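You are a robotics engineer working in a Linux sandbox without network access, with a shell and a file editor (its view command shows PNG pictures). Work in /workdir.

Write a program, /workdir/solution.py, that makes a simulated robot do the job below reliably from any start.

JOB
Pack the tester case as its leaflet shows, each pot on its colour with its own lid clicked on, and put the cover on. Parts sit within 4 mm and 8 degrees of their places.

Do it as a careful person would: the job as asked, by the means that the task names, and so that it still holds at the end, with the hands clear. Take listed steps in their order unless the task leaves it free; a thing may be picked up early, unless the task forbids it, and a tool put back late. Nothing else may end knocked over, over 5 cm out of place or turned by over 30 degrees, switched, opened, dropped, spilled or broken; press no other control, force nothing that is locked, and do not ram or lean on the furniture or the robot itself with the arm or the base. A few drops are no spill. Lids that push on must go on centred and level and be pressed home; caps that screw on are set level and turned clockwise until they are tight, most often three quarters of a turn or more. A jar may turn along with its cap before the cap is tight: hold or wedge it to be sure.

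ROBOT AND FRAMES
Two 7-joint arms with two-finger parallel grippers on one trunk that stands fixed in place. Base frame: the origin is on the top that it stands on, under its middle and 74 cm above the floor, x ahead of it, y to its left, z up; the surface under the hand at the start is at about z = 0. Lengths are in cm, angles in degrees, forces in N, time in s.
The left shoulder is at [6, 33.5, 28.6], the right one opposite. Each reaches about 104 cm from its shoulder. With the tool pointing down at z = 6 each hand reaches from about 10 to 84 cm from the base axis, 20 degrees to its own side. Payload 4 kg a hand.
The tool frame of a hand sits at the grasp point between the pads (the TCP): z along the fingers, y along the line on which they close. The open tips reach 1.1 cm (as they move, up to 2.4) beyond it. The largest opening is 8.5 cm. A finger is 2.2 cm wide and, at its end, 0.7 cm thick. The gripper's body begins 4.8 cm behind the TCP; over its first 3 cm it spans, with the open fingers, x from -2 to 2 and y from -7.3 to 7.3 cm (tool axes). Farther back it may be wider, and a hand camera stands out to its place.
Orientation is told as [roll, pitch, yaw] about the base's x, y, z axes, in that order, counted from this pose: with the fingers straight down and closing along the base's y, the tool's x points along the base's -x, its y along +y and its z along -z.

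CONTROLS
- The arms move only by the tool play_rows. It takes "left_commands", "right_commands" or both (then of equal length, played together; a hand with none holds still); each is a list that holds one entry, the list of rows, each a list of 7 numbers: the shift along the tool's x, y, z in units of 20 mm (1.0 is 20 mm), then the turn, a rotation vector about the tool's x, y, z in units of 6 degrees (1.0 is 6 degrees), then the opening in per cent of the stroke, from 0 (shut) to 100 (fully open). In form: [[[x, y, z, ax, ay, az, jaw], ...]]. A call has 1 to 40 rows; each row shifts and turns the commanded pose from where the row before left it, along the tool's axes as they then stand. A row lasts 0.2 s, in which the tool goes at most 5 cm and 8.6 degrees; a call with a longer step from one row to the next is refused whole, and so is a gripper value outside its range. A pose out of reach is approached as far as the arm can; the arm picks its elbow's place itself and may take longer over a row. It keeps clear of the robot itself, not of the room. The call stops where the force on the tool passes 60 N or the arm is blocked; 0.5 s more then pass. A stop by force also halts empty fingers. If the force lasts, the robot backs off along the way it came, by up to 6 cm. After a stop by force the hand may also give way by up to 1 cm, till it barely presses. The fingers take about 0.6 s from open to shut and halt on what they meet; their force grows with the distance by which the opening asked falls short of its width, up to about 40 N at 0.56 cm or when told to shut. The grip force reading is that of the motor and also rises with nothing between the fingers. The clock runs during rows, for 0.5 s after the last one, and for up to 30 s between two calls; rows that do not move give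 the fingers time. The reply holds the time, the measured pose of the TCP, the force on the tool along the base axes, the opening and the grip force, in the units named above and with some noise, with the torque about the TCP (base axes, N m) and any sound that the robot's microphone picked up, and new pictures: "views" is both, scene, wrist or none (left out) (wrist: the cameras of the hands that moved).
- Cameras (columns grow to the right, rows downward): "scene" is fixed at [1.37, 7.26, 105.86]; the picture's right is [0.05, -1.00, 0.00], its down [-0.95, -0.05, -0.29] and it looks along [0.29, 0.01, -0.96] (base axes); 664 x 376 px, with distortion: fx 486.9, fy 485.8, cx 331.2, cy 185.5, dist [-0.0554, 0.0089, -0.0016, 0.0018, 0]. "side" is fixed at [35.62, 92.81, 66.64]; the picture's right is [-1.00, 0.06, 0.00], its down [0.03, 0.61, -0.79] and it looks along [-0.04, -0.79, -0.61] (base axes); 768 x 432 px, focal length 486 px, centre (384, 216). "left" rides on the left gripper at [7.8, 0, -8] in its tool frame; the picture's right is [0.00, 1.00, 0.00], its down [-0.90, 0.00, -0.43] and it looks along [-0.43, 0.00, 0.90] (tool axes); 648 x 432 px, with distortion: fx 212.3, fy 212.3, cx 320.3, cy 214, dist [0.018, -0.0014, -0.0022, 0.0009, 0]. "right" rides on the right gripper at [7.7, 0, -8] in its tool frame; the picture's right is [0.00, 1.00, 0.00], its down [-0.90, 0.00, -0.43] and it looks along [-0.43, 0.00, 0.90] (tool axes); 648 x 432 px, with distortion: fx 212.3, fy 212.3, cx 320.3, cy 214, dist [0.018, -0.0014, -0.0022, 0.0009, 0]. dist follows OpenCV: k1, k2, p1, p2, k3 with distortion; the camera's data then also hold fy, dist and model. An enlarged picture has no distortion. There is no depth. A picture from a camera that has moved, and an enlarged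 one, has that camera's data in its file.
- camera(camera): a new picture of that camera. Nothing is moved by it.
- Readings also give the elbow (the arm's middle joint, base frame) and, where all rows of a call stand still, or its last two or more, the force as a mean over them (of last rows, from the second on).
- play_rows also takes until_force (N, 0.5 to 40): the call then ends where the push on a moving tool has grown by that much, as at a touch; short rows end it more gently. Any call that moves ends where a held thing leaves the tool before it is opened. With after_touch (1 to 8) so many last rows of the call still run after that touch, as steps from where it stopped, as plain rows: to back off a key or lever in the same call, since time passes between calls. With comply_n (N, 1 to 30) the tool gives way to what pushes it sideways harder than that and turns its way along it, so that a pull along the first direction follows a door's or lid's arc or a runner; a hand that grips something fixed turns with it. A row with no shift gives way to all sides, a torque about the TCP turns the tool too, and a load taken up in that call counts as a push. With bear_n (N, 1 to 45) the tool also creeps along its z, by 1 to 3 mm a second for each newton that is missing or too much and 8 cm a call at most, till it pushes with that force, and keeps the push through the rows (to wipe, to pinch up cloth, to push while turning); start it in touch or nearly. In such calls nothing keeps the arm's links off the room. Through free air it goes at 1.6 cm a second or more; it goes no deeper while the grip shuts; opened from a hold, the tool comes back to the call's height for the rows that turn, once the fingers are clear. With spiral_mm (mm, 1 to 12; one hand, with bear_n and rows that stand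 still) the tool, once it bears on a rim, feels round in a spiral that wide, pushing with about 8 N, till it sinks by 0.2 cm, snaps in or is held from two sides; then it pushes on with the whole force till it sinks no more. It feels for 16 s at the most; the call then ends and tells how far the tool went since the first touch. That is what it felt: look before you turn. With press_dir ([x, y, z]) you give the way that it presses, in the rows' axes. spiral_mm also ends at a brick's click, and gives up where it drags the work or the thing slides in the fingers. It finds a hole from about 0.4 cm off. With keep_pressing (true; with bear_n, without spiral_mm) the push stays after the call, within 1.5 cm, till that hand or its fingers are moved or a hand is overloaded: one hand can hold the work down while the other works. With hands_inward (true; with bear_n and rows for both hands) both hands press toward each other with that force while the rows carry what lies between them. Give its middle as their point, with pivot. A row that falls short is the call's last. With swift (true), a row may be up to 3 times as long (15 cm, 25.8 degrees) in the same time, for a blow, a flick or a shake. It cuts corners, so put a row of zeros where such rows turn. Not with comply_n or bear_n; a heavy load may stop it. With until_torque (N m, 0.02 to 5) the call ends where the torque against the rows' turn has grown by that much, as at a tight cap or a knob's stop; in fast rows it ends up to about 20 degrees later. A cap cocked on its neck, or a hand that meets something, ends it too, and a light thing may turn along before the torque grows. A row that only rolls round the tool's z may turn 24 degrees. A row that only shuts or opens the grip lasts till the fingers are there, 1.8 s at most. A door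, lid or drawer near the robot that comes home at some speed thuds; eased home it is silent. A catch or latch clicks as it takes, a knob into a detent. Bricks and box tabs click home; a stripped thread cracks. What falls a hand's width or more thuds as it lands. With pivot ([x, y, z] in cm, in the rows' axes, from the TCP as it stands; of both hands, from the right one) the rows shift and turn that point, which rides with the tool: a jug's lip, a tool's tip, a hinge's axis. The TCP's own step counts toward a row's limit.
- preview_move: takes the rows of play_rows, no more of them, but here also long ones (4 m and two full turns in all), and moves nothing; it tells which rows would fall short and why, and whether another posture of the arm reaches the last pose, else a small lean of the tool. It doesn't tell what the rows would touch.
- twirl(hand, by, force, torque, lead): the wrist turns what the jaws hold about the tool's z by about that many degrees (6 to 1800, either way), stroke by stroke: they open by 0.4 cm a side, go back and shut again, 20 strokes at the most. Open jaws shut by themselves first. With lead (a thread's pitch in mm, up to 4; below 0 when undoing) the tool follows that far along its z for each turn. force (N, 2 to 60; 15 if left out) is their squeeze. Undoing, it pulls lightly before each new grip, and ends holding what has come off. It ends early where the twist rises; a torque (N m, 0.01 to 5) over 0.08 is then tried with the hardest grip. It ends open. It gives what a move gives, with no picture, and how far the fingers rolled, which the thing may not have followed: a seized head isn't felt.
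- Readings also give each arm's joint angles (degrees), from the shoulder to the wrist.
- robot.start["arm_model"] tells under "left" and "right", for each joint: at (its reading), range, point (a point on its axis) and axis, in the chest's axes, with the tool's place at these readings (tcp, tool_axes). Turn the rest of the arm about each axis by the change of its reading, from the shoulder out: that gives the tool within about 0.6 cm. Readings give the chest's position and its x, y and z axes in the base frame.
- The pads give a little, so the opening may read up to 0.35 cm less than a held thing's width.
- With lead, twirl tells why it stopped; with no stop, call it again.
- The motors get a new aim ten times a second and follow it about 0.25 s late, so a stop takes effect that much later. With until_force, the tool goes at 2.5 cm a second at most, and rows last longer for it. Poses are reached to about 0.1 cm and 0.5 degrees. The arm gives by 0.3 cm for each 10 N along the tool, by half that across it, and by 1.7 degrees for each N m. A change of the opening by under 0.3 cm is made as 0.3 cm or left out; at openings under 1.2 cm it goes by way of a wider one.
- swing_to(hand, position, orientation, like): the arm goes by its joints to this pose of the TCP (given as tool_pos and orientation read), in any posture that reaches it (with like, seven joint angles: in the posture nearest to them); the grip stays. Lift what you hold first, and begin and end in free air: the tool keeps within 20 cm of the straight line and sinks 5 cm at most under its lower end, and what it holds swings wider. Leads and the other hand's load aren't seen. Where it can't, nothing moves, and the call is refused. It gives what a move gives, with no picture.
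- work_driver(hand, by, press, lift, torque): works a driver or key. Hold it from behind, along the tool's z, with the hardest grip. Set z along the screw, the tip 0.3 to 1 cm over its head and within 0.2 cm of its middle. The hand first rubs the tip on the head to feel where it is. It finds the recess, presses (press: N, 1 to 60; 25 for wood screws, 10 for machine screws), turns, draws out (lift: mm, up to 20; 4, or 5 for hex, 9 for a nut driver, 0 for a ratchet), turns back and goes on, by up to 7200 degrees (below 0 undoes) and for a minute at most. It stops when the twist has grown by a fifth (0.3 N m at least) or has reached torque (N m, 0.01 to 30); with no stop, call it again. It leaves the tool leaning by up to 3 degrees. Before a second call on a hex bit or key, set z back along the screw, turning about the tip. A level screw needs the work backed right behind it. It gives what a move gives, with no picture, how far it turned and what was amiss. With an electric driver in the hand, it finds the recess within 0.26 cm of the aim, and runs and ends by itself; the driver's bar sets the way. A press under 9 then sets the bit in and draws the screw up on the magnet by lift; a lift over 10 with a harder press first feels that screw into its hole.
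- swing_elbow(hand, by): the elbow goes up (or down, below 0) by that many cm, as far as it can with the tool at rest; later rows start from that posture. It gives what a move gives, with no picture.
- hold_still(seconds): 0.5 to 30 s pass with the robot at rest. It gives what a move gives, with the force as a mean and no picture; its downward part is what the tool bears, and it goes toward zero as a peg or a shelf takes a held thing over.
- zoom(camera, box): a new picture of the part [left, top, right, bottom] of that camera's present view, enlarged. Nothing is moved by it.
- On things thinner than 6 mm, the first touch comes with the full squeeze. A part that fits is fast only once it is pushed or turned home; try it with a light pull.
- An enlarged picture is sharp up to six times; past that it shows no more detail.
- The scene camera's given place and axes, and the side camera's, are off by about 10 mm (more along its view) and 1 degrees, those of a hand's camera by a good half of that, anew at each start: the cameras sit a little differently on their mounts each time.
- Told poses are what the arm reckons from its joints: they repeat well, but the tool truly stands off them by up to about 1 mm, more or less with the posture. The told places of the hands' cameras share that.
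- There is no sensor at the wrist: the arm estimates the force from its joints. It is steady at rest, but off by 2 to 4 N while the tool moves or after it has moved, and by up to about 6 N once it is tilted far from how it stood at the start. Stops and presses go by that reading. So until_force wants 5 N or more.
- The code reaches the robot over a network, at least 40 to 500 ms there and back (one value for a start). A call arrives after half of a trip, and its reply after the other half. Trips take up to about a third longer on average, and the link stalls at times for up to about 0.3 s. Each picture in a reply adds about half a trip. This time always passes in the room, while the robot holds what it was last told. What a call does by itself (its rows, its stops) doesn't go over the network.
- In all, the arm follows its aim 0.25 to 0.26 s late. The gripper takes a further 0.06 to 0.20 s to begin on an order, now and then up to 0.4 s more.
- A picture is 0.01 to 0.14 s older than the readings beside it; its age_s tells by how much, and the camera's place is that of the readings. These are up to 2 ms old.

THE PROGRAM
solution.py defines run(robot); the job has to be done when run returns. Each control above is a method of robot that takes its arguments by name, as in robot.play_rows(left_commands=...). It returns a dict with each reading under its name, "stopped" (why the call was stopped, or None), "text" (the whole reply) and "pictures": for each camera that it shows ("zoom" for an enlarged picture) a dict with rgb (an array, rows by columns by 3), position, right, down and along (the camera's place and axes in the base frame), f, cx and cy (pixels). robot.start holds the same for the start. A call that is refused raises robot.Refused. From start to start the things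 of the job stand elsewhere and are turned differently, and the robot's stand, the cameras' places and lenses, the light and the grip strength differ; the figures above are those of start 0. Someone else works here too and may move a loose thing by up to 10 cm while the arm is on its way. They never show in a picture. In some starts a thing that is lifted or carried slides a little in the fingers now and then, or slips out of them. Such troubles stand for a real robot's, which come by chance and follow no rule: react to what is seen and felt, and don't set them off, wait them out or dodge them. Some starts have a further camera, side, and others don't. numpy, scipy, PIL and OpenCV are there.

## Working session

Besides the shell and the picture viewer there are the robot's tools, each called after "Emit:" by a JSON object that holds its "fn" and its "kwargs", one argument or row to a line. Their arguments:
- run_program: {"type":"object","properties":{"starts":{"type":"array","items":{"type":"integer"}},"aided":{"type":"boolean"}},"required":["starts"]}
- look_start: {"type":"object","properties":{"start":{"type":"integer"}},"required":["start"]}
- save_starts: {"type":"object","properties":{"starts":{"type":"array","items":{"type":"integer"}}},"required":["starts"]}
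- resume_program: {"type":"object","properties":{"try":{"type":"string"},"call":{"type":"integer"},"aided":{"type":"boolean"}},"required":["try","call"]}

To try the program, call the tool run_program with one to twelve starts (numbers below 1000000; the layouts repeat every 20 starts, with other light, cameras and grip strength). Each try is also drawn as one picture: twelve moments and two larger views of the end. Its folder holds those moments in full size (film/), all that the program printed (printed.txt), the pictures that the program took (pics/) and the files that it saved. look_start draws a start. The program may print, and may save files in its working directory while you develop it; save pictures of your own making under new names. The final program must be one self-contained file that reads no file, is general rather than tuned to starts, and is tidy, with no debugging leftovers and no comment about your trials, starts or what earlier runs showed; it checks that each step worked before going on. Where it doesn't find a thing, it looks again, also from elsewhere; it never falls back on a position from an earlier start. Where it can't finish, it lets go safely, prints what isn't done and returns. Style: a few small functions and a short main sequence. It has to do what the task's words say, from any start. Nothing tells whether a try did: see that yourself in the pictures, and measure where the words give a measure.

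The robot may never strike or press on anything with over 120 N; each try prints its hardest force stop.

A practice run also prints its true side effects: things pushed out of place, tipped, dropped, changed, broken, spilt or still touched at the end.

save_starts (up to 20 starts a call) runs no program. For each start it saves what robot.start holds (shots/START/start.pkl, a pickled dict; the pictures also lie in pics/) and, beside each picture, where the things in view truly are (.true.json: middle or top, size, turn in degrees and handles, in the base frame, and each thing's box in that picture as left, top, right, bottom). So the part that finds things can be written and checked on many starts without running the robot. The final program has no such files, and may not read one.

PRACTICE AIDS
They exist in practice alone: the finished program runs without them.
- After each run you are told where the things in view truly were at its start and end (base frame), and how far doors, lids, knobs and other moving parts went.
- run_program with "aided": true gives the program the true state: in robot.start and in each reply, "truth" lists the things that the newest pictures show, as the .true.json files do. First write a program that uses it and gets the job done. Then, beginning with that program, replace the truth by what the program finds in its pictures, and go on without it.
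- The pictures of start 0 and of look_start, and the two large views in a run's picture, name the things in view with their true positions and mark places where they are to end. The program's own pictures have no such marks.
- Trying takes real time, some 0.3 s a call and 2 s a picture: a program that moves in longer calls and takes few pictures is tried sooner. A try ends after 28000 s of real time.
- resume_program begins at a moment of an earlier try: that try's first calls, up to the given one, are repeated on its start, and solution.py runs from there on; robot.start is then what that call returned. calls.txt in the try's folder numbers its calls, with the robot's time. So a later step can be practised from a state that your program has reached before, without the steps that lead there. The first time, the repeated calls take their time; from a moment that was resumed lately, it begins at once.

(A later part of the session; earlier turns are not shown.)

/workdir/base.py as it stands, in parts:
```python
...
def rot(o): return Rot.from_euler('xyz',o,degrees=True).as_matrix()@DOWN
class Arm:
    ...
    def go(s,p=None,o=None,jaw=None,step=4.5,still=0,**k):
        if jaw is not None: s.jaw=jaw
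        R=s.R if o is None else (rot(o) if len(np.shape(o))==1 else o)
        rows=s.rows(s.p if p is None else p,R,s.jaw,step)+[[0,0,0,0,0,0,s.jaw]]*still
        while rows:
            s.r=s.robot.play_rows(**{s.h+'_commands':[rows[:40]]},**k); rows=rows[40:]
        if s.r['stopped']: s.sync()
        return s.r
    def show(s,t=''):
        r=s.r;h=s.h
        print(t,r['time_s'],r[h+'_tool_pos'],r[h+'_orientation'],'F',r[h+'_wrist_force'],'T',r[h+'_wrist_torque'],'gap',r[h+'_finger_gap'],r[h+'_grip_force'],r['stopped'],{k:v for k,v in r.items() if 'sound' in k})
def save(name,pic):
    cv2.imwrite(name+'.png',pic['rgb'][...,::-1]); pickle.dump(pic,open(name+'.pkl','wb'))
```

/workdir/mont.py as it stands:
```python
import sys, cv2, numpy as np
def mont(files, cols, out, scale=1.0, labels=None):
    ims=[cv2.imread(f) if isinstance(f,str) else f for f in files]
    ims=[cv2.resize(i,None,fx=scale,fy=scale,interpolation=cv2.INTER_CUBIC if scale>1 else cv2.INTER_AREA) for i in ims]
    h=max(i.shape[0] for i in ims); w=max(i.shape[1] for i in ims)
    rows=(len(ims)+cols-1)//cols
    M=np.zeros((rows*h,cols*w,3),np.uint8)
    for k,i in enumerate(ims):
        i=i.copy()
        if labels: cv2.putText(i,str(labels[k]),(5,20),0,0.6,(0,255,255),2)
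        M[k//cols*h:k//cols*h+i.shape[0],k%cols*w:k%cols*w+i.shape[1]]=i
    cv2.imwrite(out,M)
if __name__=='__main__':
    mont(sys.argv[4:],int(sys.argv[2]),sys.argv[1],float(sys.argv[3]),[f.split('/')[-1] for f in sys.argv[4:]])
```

View /workdir/tmp/m.png

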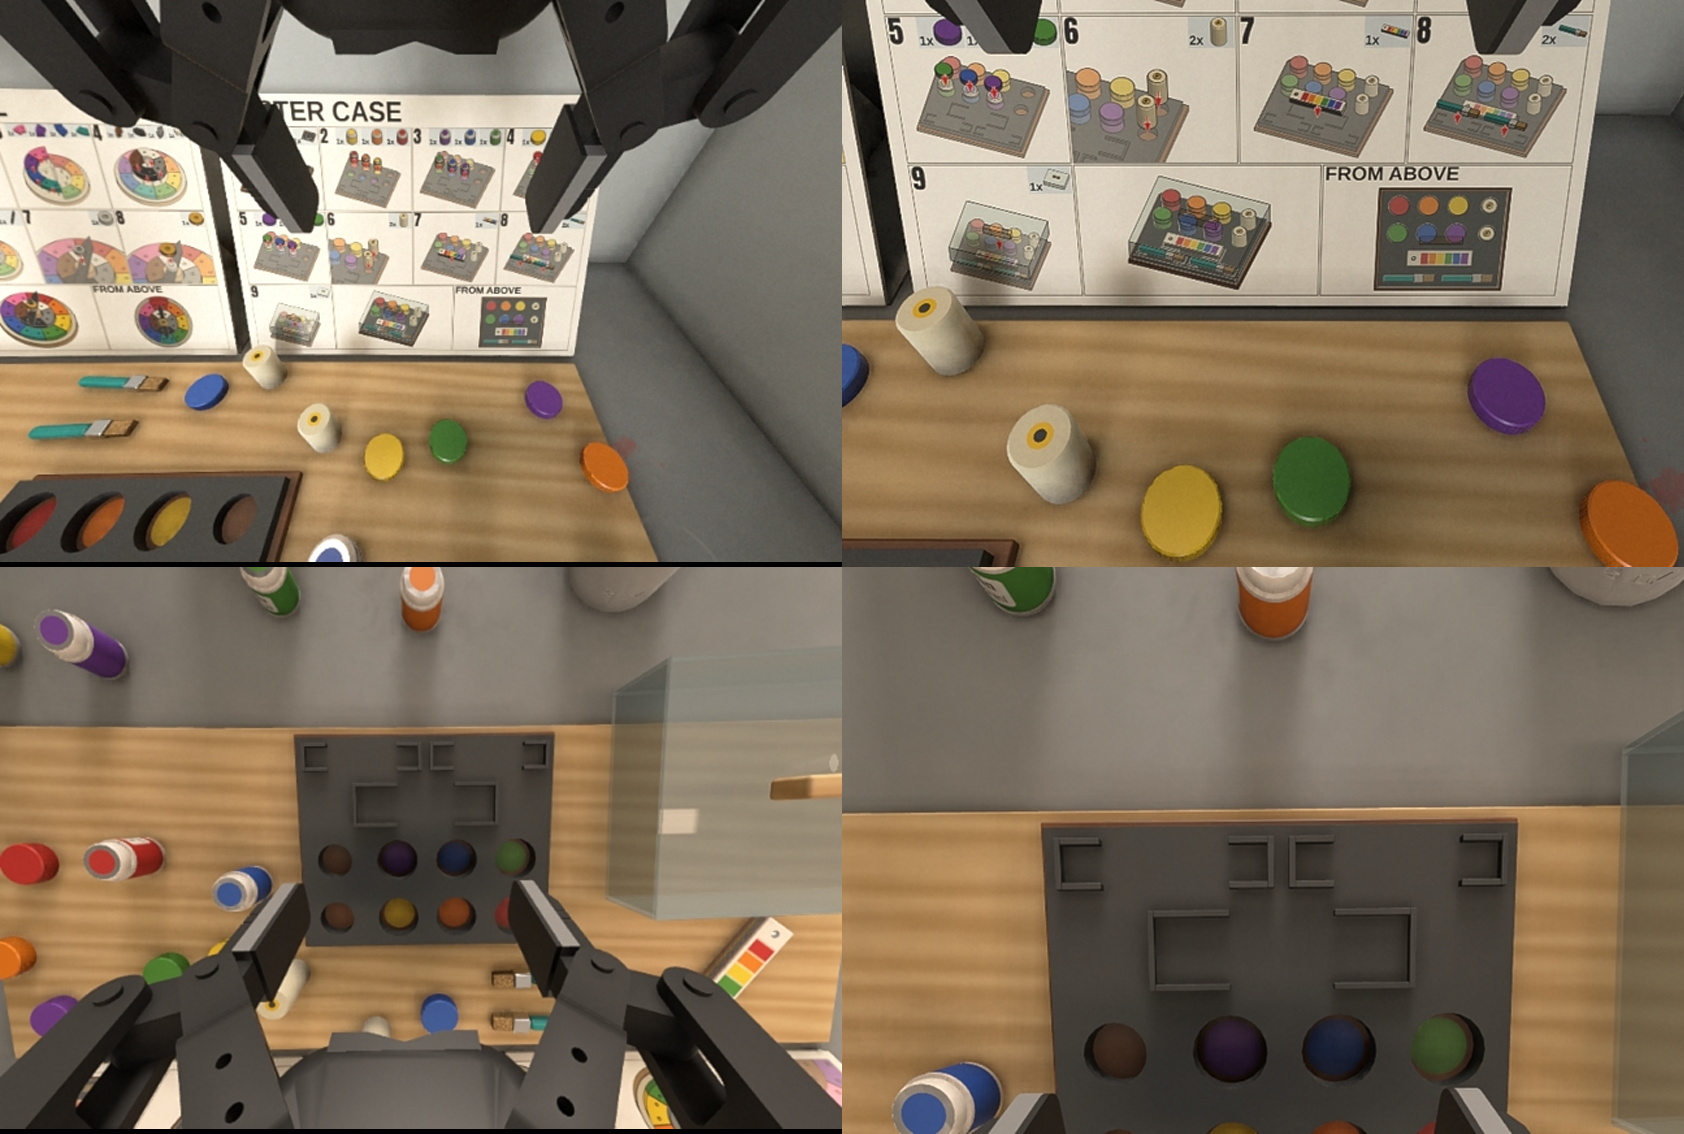

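View /workdir/tmp/m2.png

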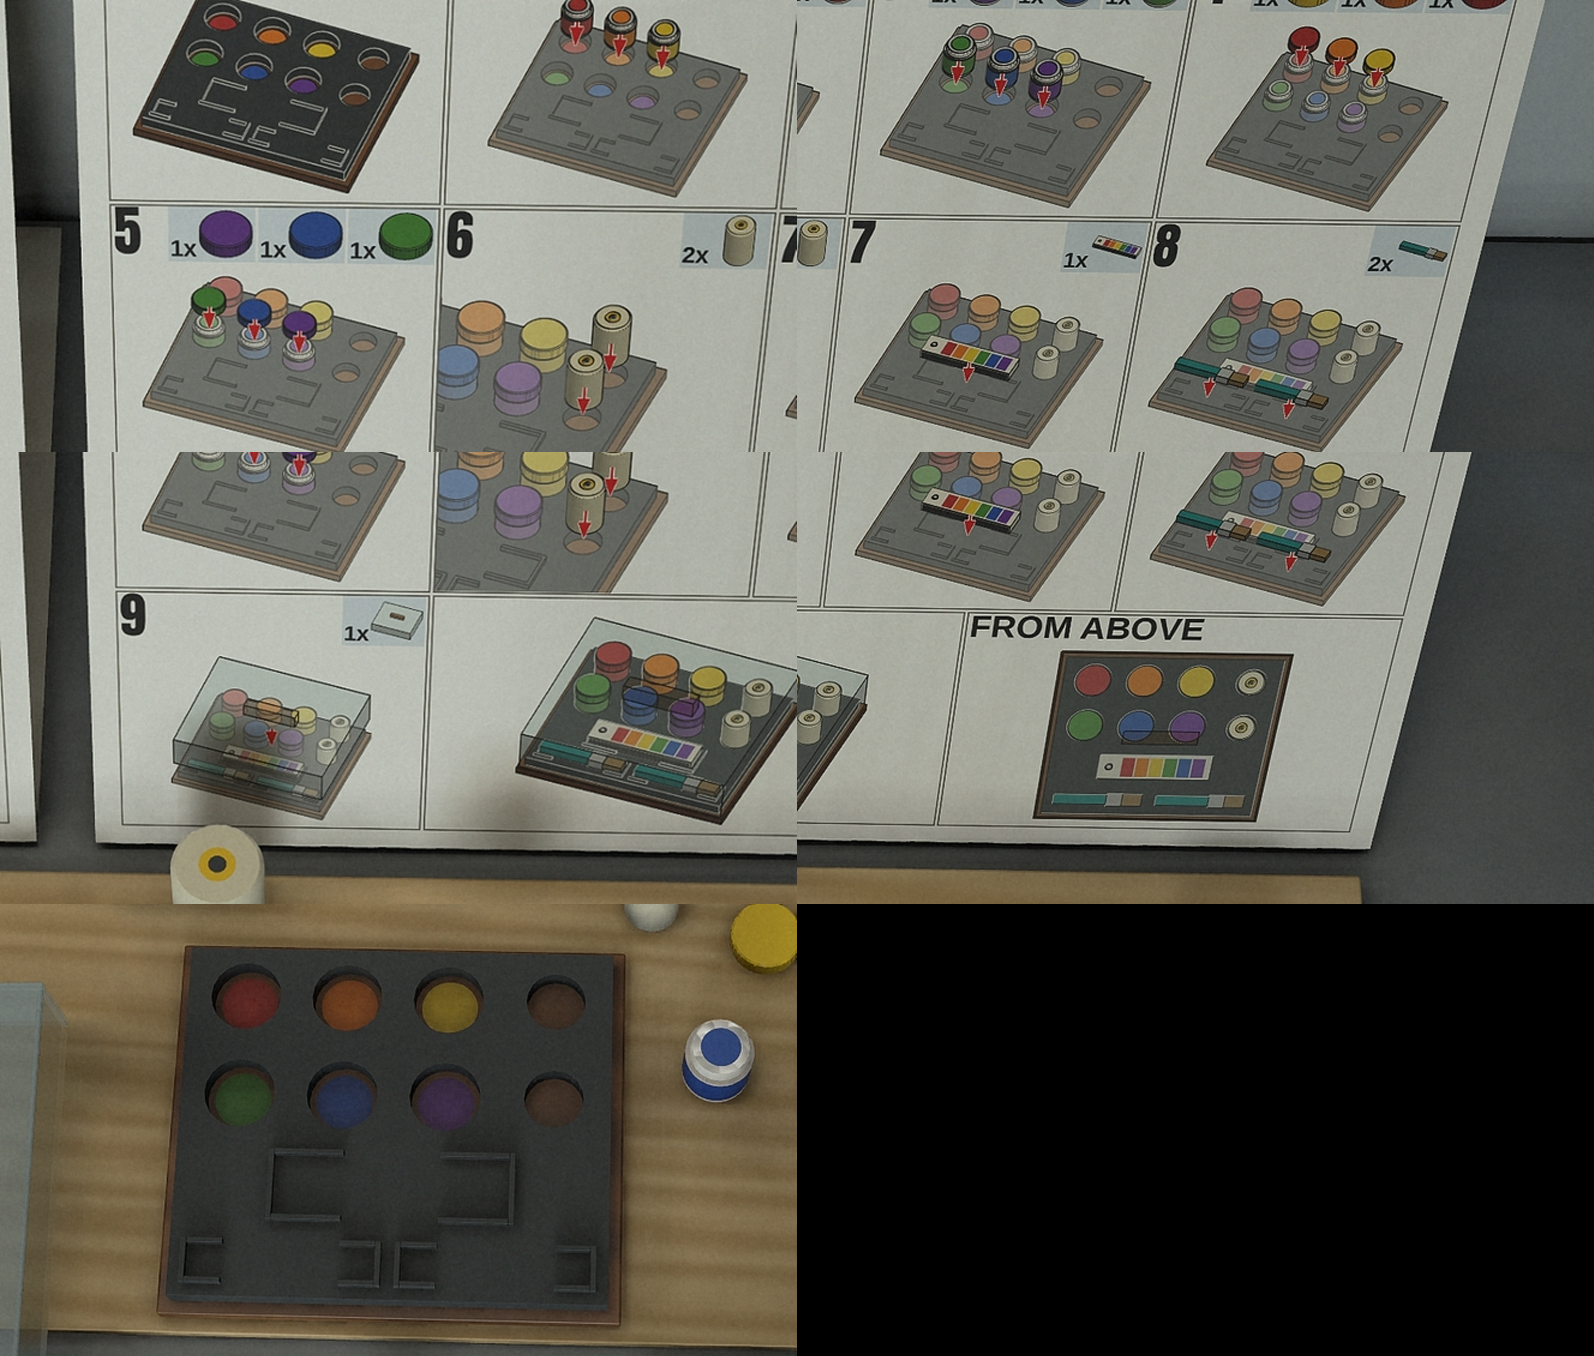

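View /workdir/runs/002_start0/film.png

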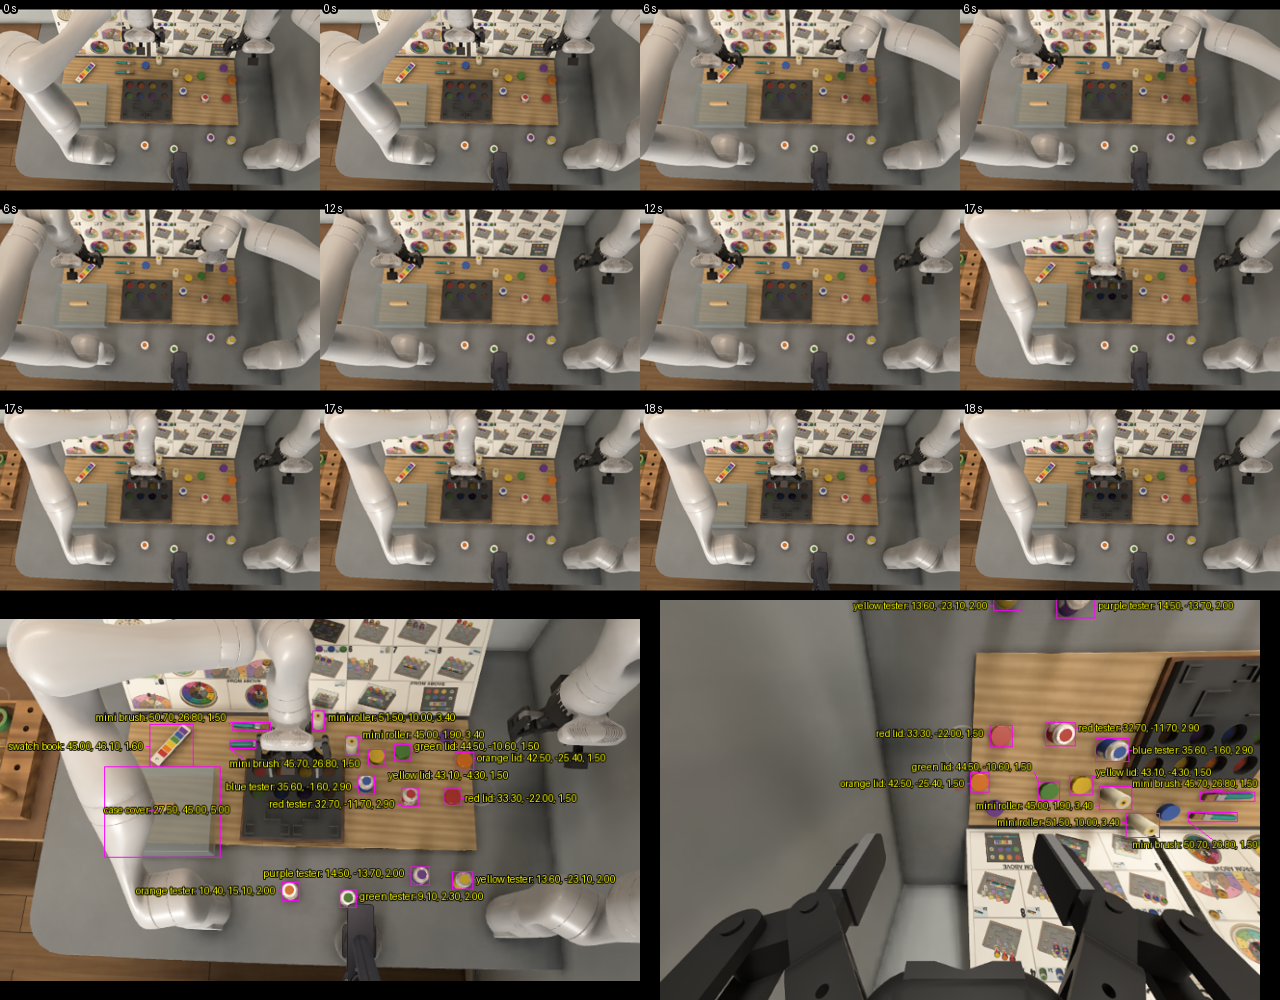

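```bash
cd /workdir && cat >> base.py <<'E'
import builtins
_log=open('log.txt','w')
def print(*a,**k):
    builtins.print(*a,file=_log,flush=True)
def project(pic,P):
    d=np.atleast_2d(P)-pic['position']
    x,y,z=d@pic['right'],d@pic['down'],d@pic['along']
    return np.stack([pic['cx']+pic['f']*x/z,pic['cy']+pic['f']*y/z],-1)
def aim(A,target,o,dist,**k):
    R=rot(o); along=R@np.array([-0.43,0,0.9026]); up=R@np.array([0.9026,0,0.43])
    d=along*np.cos(.25)+up*np.sin(.25)
    cam=np.array(target)-d*dist
    return A.go(cam-R@np.array([7.8,0,-8]),o,still=2,views='wrist',**k)
def zoomat(A,P,half,name):
    pic=A.r['pictures'][A.h]; u,v=project(pic,P)[0]
    z=A.robot.zoom(camera=A.h,box=[int(max(0,u-half*1.5)),int(max(0,v-half)),int(min(648,u+half*1.5)),int(min(432,v+half))])
    save(name,z['pictures']['zoom'])
E
cat base.py > solution.py; cat >> solution.py <<'E'
def run(robot):
    L=Arm(robot,'left');R=Arm(robot,'right')
    C=[31,14,2]
    for i,(o,d) in enumerate([([0,35,0],28),([0,10,40],26),([0,35,90],28),([0,0,135],26),([0,25,180],30),([0,-10,200],28),([0,-10,90],28),([0,20,60],40)]):
        r=aim(L,C,o,d); L.show(i); print(r['left_joint angles'],r['left_elbow'])
        save(f'v{i}',r['pictures']['left']); zoomat(L,C,212*13/d,f'z{i}')
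    for i,(P,o) in enumerate([([35.6,-1.6,3],[0,-15,60]),([43.1,-4.3,1.5],[0,-15,60]),([45,1.9,3.4],[0,-15,60]),([45.7,26.8,1.5],[0,25,10]),([45,46.1,1.6],[0,25,60]),([27.5,45,6],[0,10,90]),([27.5,45,6],[0,-10,160])]):
        L.go([L.p[0],L.p[1],24])
        d=22 if i<5 else 32
        r=aim(L,P,o,d); L.show(i); print(r['left_joint angles'],r['left_elbow'])
        save(f'o{i}',r['pictures']['left']); zoomat(L,P,[36,36,36,45,55,110,110][i],f'oz{i}')
    L.go([L.p[0],L.p[1],24])
    L.go([24,-3,20],[0,0,90])
    for jaw in (100,60,45,20,0):
        L.go([24,-3,4.5],jaw=jaw,still=3); L.show('pre')
        L.go([24,-3,1],step=0.2,until_force=6); L.show(f'touch {jaw}'); print(L.r['text'][:200])
        L.go([24,-3,4.5])
    L.go([24,14,8]); L.go([24,14,6],still=2)
    L.go([24,19,6],still=2)
    L.go([24,19,2],step=0.2,until_force=6); L.show(f'touch case')
    L.go([24,19,9])
    L.go([30,0,25],jaw=100,views='both'); save('side',L.r['pictures']['side'])
    u,v=project(L.r['pictures']['side'],L.p+[0,0,8])[0]
    save('hand1',robot.zoom(camera='side',box=[int(u-100),max(0,int(v-70)),int(u+100),int(v+70)])['pictures']['zoom'])
E
```

```text
(no output)
```

Emit:
{"fn": "run_program", "kwargs": {
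  "starts": [0]
}}

```text
start 0: the program crashed; ended at 119 s after 60 calls; force stops 0; side effects: none; picture: runs/003_start0/film.png
truly, at the start (base frame, cm): red tester middle [32.7, -11.7, 2.9], turned -72.0 degrees; orange tester middle [10.4, 15.1, 2.0], turned -40.0 degrees; yellow tester middle [13.6, -23.1, 2.0], turned -15.0 degrees; green tester middle [9.1, 2.3, 2.0], turned 30.0 degrees; blue tester middle [35.6, -1.6, 2.9], turned 72.0 degrees; purple tester middle [14.5, -13.7, 2.0], turned -28.0 degrees; mini roller middle [51.5, 10.0, 3.4], turned 137.0 degrees; mini brush middle [45.7, 26.8, 1.5], turned -88.0 degrees; mini roller middle [45.0, 1.9, 3.4], turned -4.0 degrees; mini brush middle [50.7, 26.8, 1.5], turned -93.0 degrees; swatch book middle [45.0, 46.1, 1.6], turned -36.0 degrees; case cover middle [27.5, 45.0, 5.0], turned 92.0 degrees; red lid middle [33.3, -22.0, 1.5], turned -25.0 degrees; orange lid middle [42.5, -25.4, 1.5], turned -161.0 degrees; yellow lid middle [43.1, -4.3, 1.5], turned -92.0 degrees; green lid middle [44.5, -10.6, 1.5], turned 51.0 degrees
truly, at the end (base frame, cm): red tester middle [32.7, -11.7, 2.9], turned -72.0 degrees; orange tester middle [10.4, 15.1, 2.0], turned -40.0 degrees; yellow tester middle [13.6, -23.1, 2.0], turned -15.0 degrees; green tester middle [9.1, 2.3, 2.0], turned 30.0 degrees; blue tester middle [35.6, -1.6, 2.9], turned 72.0 degrees; purple tester middle [14.5, -13.7, 2.0], turned -28.0 degrees; mini roller middle [51.5, 10.0, 3.4], turned 137.0 degrees; mini brush middle [45.7, 26.8, 1.5], turned -88.0 degrees; mini roller middle [45.0, 1.9, 3.4], turned -4.0 degrees; mini brush middle [50.7, 26.8, 1.5], turned -93.0 degrees; swatch book middle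 [45.0, 46.1, 1.6], turned -36.0 degrees; case cover middle [27.5, 45.0, 5.0], turned 92.0 degrees; red lid middle [33.3, -22.0, 1.5], turned -25.0 degrees; orange lid middle [42.5, -25.4, 1.5], turned -161.0 degrees; yellow lid middle [43.1, -4.3, 1.5], turned -92.0 degrees; green lid middle [44.5, -10.6, 1.5], turned 51.0 degrees
Traceback (most recent call last):
  File "solution.py", line 71, in run
    L.go([30,0,25],jaw=100,views='both'); save('side',L.r['pictures']['side'])
                                                      ~~~~~~~~~~~~~~~^^^^^^^^
KeyError: 'side'
```

```bash
cd /workdir/runs/003_start0; cat log.txt | cut -c1-200 | grep -v -e '^left_' -e '^time' -e '^$'; python3 -c "
import sys; sys.path.insert(0,'/workdir')
from mont import *
mont([f'z{i}.png' for i in range(6)],3,'/workdir/tmp/m.png',0.9)
mont([f'oz{i}.png' for i in range(7)]+['o5.png','o0.png'],3,'/workdir/tmp/m2.png',0.9)
"
```

```text
0 2.2 [44.13, 14.05, 16.57] [0.1, 34.9, 0.0] F [-3.3, -0.2, 1.3] T [0.01, -0.36, -0.01] gap 8.51 0.1 None {}
[5.1, 51.5, -28.4, 69.3, 5.4, 94.6, 149.0] [38.71, 30.71, 55.02]
1 5.8 [35.4, 17.78, 18.72] [0.0, 10.2, 40.1] F [-2.2, 0.5, -1.5] T [-0.08, -0.42, -0.11] gap 8.51 0.0 None {}
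[0.0, 17.4, -23.8, 113.2, -2.7, 55.5, 118.4] [18.31, 33.6, 68.8]
2 9.8 [31.0, 27.12, 16.58] [-0.2, 35.0, 89.9] F [-1.9, -0.4, -0.6] T [-0.06, -0.18, 0.17] gap 8.51 0.0 None {}
[-35.2, 16.7, -11.6, 133.2, -37.0, 52.2, 142.5] [15.4, 40.3, 68.9]
3 14.8 [29.05, 15.98, 19.44] [0.0, -0.1, 135.2] F [-3.3, 0.4, -0.4] T [-0.01, -0.46, -0.08] gap 8.51 0.1 None {}
[24.3, 6.6, -13.0, 123.1, 1.9, 50.6, 6.4] [10.51, 31.6, 70.4]
4 19.1 [20.12, 14.05, 20.56] [-0.1, 25.0, 179.8] F [0.2, -0.1, -0.8] T [0.01, 0.01, -0.06] gap 8.51 0.1 None {}
[4.9, -13.2, -66.8, 137.5, 17.8, 41.2, -84.6] [-4.02, 34.79, 69.4]
5 22.7 [31.97, 14.39, 21.55] [0.1, -10.0, -160.2] F [-2.3, 0.5, 0.2] T [-0.05, -0.3, 0.1] gap 8.51 0.2 None {}
[-3.2, 16.7, -39.3, 110.5, 2.5, 62.1, -56.5] [17.7, 34.29, 69.0]
6 27.9 [30.93, 13.02, 21.59] [0.2, -9.9, 90.1] F [-2.2, -1.9, -0.4] T [0.32, -0.37, -0.04] gap 8.51 0.1 None {}
[-1.8, 25.5, -64.2, 109.3, 29.0, 71.2, 15.6] [23.6, 34.42, 66.81]
7 31.6 [36.38, 23.35, 31.26] [-0.1, 20.0, 60.1] F [-1.2, 1.6, -0.4] T [-0.23, -0.23, 0.23] gap 8.51 0.1 None {}
[-55.0, 40.7, -97.8, 99.0, 21.0, 82.5, 74.8] [20.39, 55.81, 60.91]
0 36.9 [35.45, -1.68, 17.04] [0.0, -15.0, 59.8] F [-1.6, 0.6, 1.5] T [-0.06, -0.26, -0.21] gap 8.51 0.0 None {}
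[26.8, 44.8, -56.1, 89.6, 46.8, 80.4, 27.1] [32.48, 20.51, 58.8]
1 41.0 [42.78, -4.32, 15.73] [0.1, -15.0, 59.8] F [-0.9, 1.5, -0.1] T [-0.07, -0.18, -0.05] gap 8.51 0.0 None {}
[27.6, 51.7, -53.1, 76.4, 50.5, 83.9, 35.8] [35.4, 18.5, 54.99]
2 45.8 [44.97, 1.69, 17.28] [-0.8, -14.0, 59.9] F [-0.8, -0.7, 0.7] T [0.05, -0.16, -0.03] gap 8.51 0.1 None {}
[17.8, 46.7, -54.8, 84.0, 49.5, 79.8, 39.7] [35.11, 24.49, 57.81]
3 51.4 [54.69, 28.05, 11.5] [-1.4, 25.0, 9.1] F [-3.7, 1.4, -1.3] T [-0.17, -0.45, 0.18] gap 8.51 0.1 None {}
[-23.0, 72.1, -73.3, 62.8, 47.5, 100.8, 133.8] [42.29, 49.5, 42.11]
4 57.1 [49.77, 53.52, 11.0] [-0.9, 26.0, 59.2] F [-3.6, 0.5, 0.1] T [-0.08, -0.43, 0.23] gap 8.51 0.1 None {}
[-58.6, 68.3, -66.5, 68.0, 37.5, 90.6, 121.2] [25.4, 66.69, 44.69]
5 62.5 [27.74, 50.87, 27.38] [-0.2, 11.3, 89.5] F [-1.7, 0.3, -1.2] T [-0.08, -0.24, 0.05] gap 8.51 0.1 None {}
[-110.8, 30.5, -91.5, 107.6, 20.1, 77.9, 103.5] [-2.51, 51.99, 65.2]
6 68.4 [30.0, 44.39, 28.14] [1.1, -9.3, 159.5] F [-1.0, 0.9, -1.1] T [-0.03, -0.16, -0.13] gap 8.51 0.1 None {}
[-81.1, 8.7, -68.3, 108.8, 12.6, 76.8, 29.0] [6.01, 38.9, 70.3]
pre 78.1 [23.99, -3.34, 4.35] [0.0, 1.5, 89.8] F [-3.1, -0.2, 0.1] T [0.14, -0.47, 0.04] gap 8.51 0.0 None {}
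touch 100 82.2 [23.99, -3.33, 2.01] [-0.3, 1.4, 89.8] F [-0.7, -0.3, -0.5] T [0.14, -0.2, -0.02] gap 8.51 0.1 stopped in row 15 (left hand): the force on the tool changed by as much as was asked; the 
pre 85.7 [24.01, -3.05, 4.47] [-0.3, 1.5, 89.7] F [-0.6, 0.2, -1.3] T [0.04, -0.08, -0.07] gap 5.12 0.1 None {}
touch 60 88.8 [24.0, -3.08, 3.02] [-0.2, 1.4, 89.7] F [-2.5, -0.6, 0.4] T [0.18, -0.37, 0.08] gap 5.12 0.4 stopped in row 10 (left hand): the force on the tool changed by as much as was asked; the com
pre 92.1 [23.99, -3.04, 4.51] [-0.3, 1.5, 89.7] F [-1.6, -0.7, -0.4] T [0.14, -0.38, -0.07] gap 3.84 0.0 None {}
touch 45 94.9 [23.99, -3.07, 3.22] [-0.2, 1.4, 89.7] F [-4.1, -1.7, 1.6] T [0.31, -0.68, 0.07] gap 3.84 0.0 stopped in row 9 (left hand): the force on the tool changed by as much as was asked; the com
pre 98.3 [23.98, -2.91, 4.46] [-0.3, 1.5, 89.7] F [-2.4, 0.1, -1.6] T [-0.03, -0.38, -0.08] gap 1.73 0.0 None {}
touch 20 101.0 [23.99, -3.0, 3.39] [-0.3, 1.4, 89.7] F [-1.2, -1.5, 1.4] T [0.21, -0.12, 0.01] gap 1.73 0.0 stopped in row 8 (left hand): the force on the tool changed by as much as was asked; the com
pre 104.2 [24.0, -2.99, 4.47] [-0.3, 1.5, 89.7] F [-1.0, -1.2, -1.4] T [0.01, -0.25, -0.08] gap 0.0 28.8 None {}
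touch 0 106.9 [24.0, -3.03, 3.33] [-0.3, 1.4, 89.7] F [-1.2, -1.1, 0.2] T [0.14, -0.2, 0.03] gap 0.0 28.8 stopped in row 9 (left hand): the force on the tool changed by as much as was asked; the comma
touch case 114.9 [24.08, 18.85, 6.2] [-0.5, 1.8, 89.5] F [-3.3, -3.4, 1.3] T [0.12, -0.56, -0.01] gap 0.0 29.3 stopped in row 2 (left hand): the force on the tool changed by as much as was asked; the 
```

View /workdir/tmp/m.png

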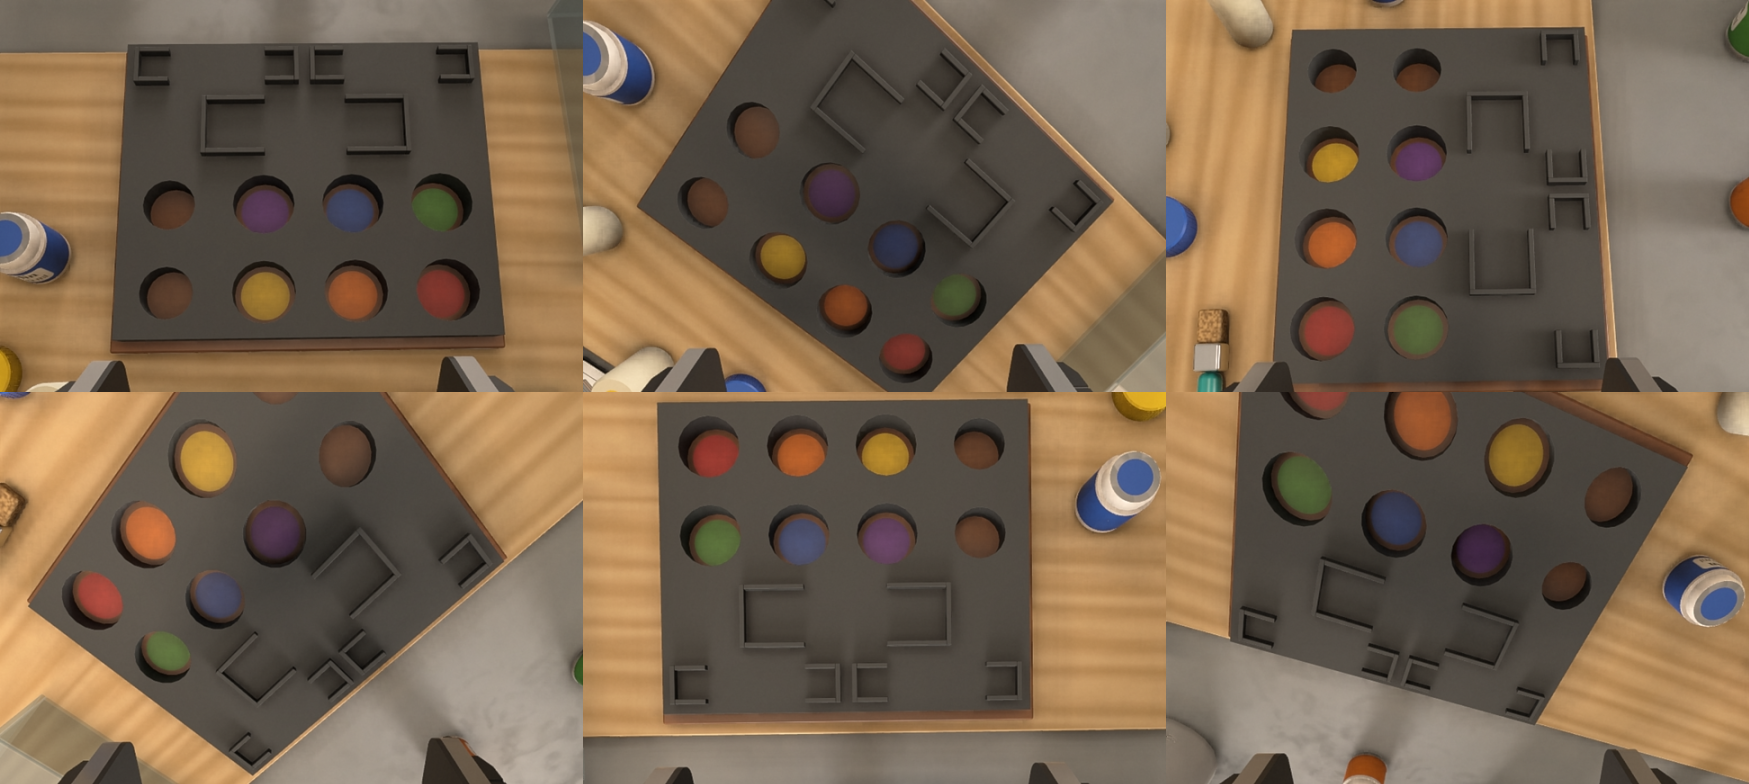

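View /workdir/tmp/m2.png

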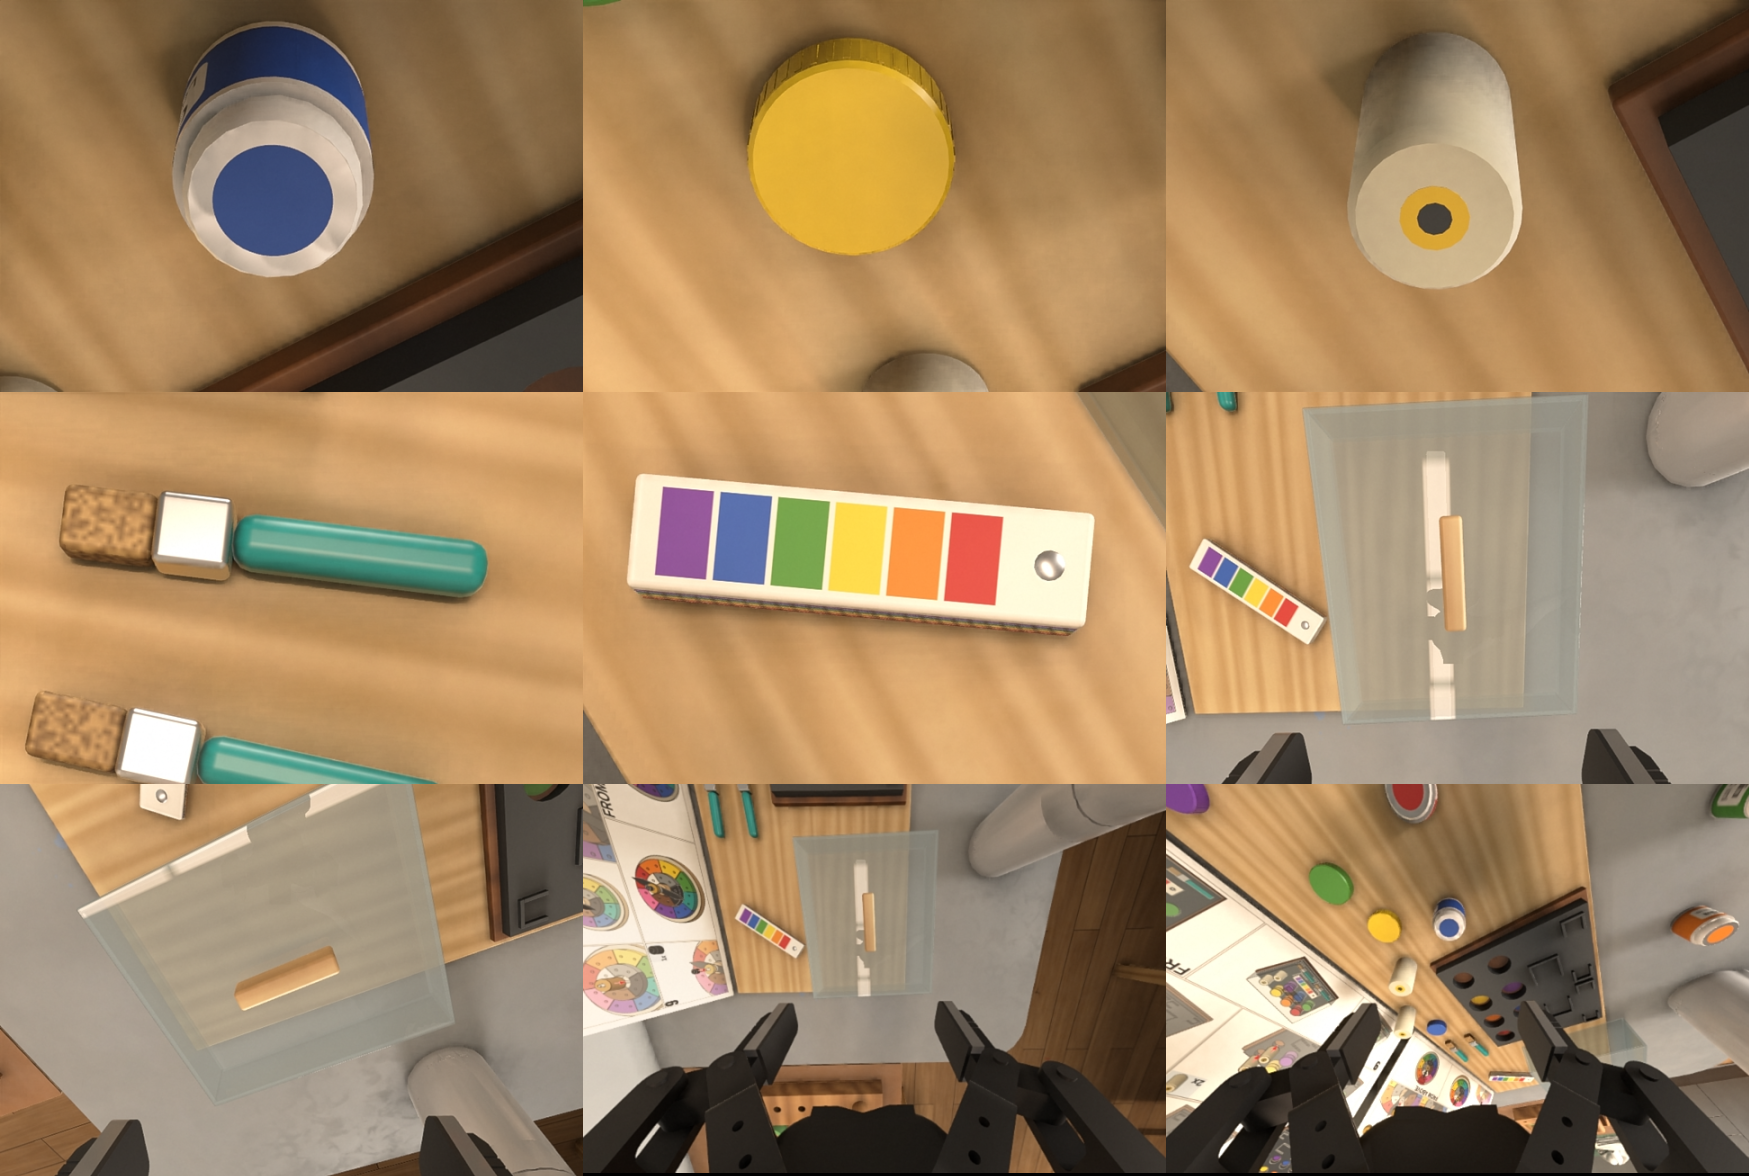

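```bash
cd /workdir && cat > geo.py <<'E'
import numpy as np, cv2, pickle
from scipy.spatial.transform import Rotation as Rot
from scipy.optimize import least_squares
from scipy.ndimage import map_coordinates, gaussian_filter
def load(f): return pickle.load(open(f,'rb'))
def campose(pic,cal=np.zeros(6)):
    R=np.stack([pic['right'],pic['down'],pic['along']],1)
    u,_,vt=np.linalg.svd(R); R=u@vt
    return pic['position']+R@cal[:3], R@Rot.from_rotvec(cal[3:6]).as_matrix()
def proj(pic,P,cal=np.zeros(6)):
    p,R=campose(pic,cal); d=(np.asarray(P)-p)@R
    x=d[...,0]/d[...,2]; y=d[...,1]/d[...,2]
    if 'dist' in pic:
        k1,k2,p1,p2,k3=pic['dist']; r2=x*x+y*y; k=1+k1*r2+k2*r2*r2
        x,y=x*k+2*p1*x*y+p2*(r2+2*x*x),y*k+p1*(r2+2*y*y)+2*p2*x*y
    s=1+(cal[6] if len(cal)>6 else 0)
    return np.stack([pic['cx']+pic['f']*x*s,pic['cy']+pic.get('fy',pic['f'])*y*s],-1)
def rect(pic,c,half,z,res=40,cal=np.zeros(6)):
    a=np.arange(-half[0],half[0],1/res); b=np.arange(-half[1],half[1],1/res)
    X,Y=np.meshgrid(c[0]-a,c[1]-b,indexing='ij')
    uv=proj(pic,np.stack([X,Y,0*X+z],-1),cal).astype(np.float32)
    return cv2.remap(pic['rgb'][...,::-1].copy(),uv[...,0],uv[...,1],cv2.INTER_CUBIC)
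E
python3 -c "
from geo import *
from mont import *
ims=[]
for i in (0,4):
    p=load(f'runs/003_start0/z{i}.pkl')
    im=rect(p,[31,14],[11,13],3.3,32)
    im=np.clip(im*1.8,0,255).astype(np.uint8)
    for k in range(0,27,2):
        cv2.line(im,(k*32,0),(k*32,10),(0,255,255)); cv2.putText(im,str(27-k),(k*32-8,24),0,.4,(0,0,255))
        cv2.line(im,(0,k*32),(10,k*32),(0,255,255)); cv2.putText(im,str(42-k),(12,k*32+4),0,.4,(0,0,255))
    ims.append(im)
mont(ims,2,'tmp/m.png')
"
```

```text
(no output)
```

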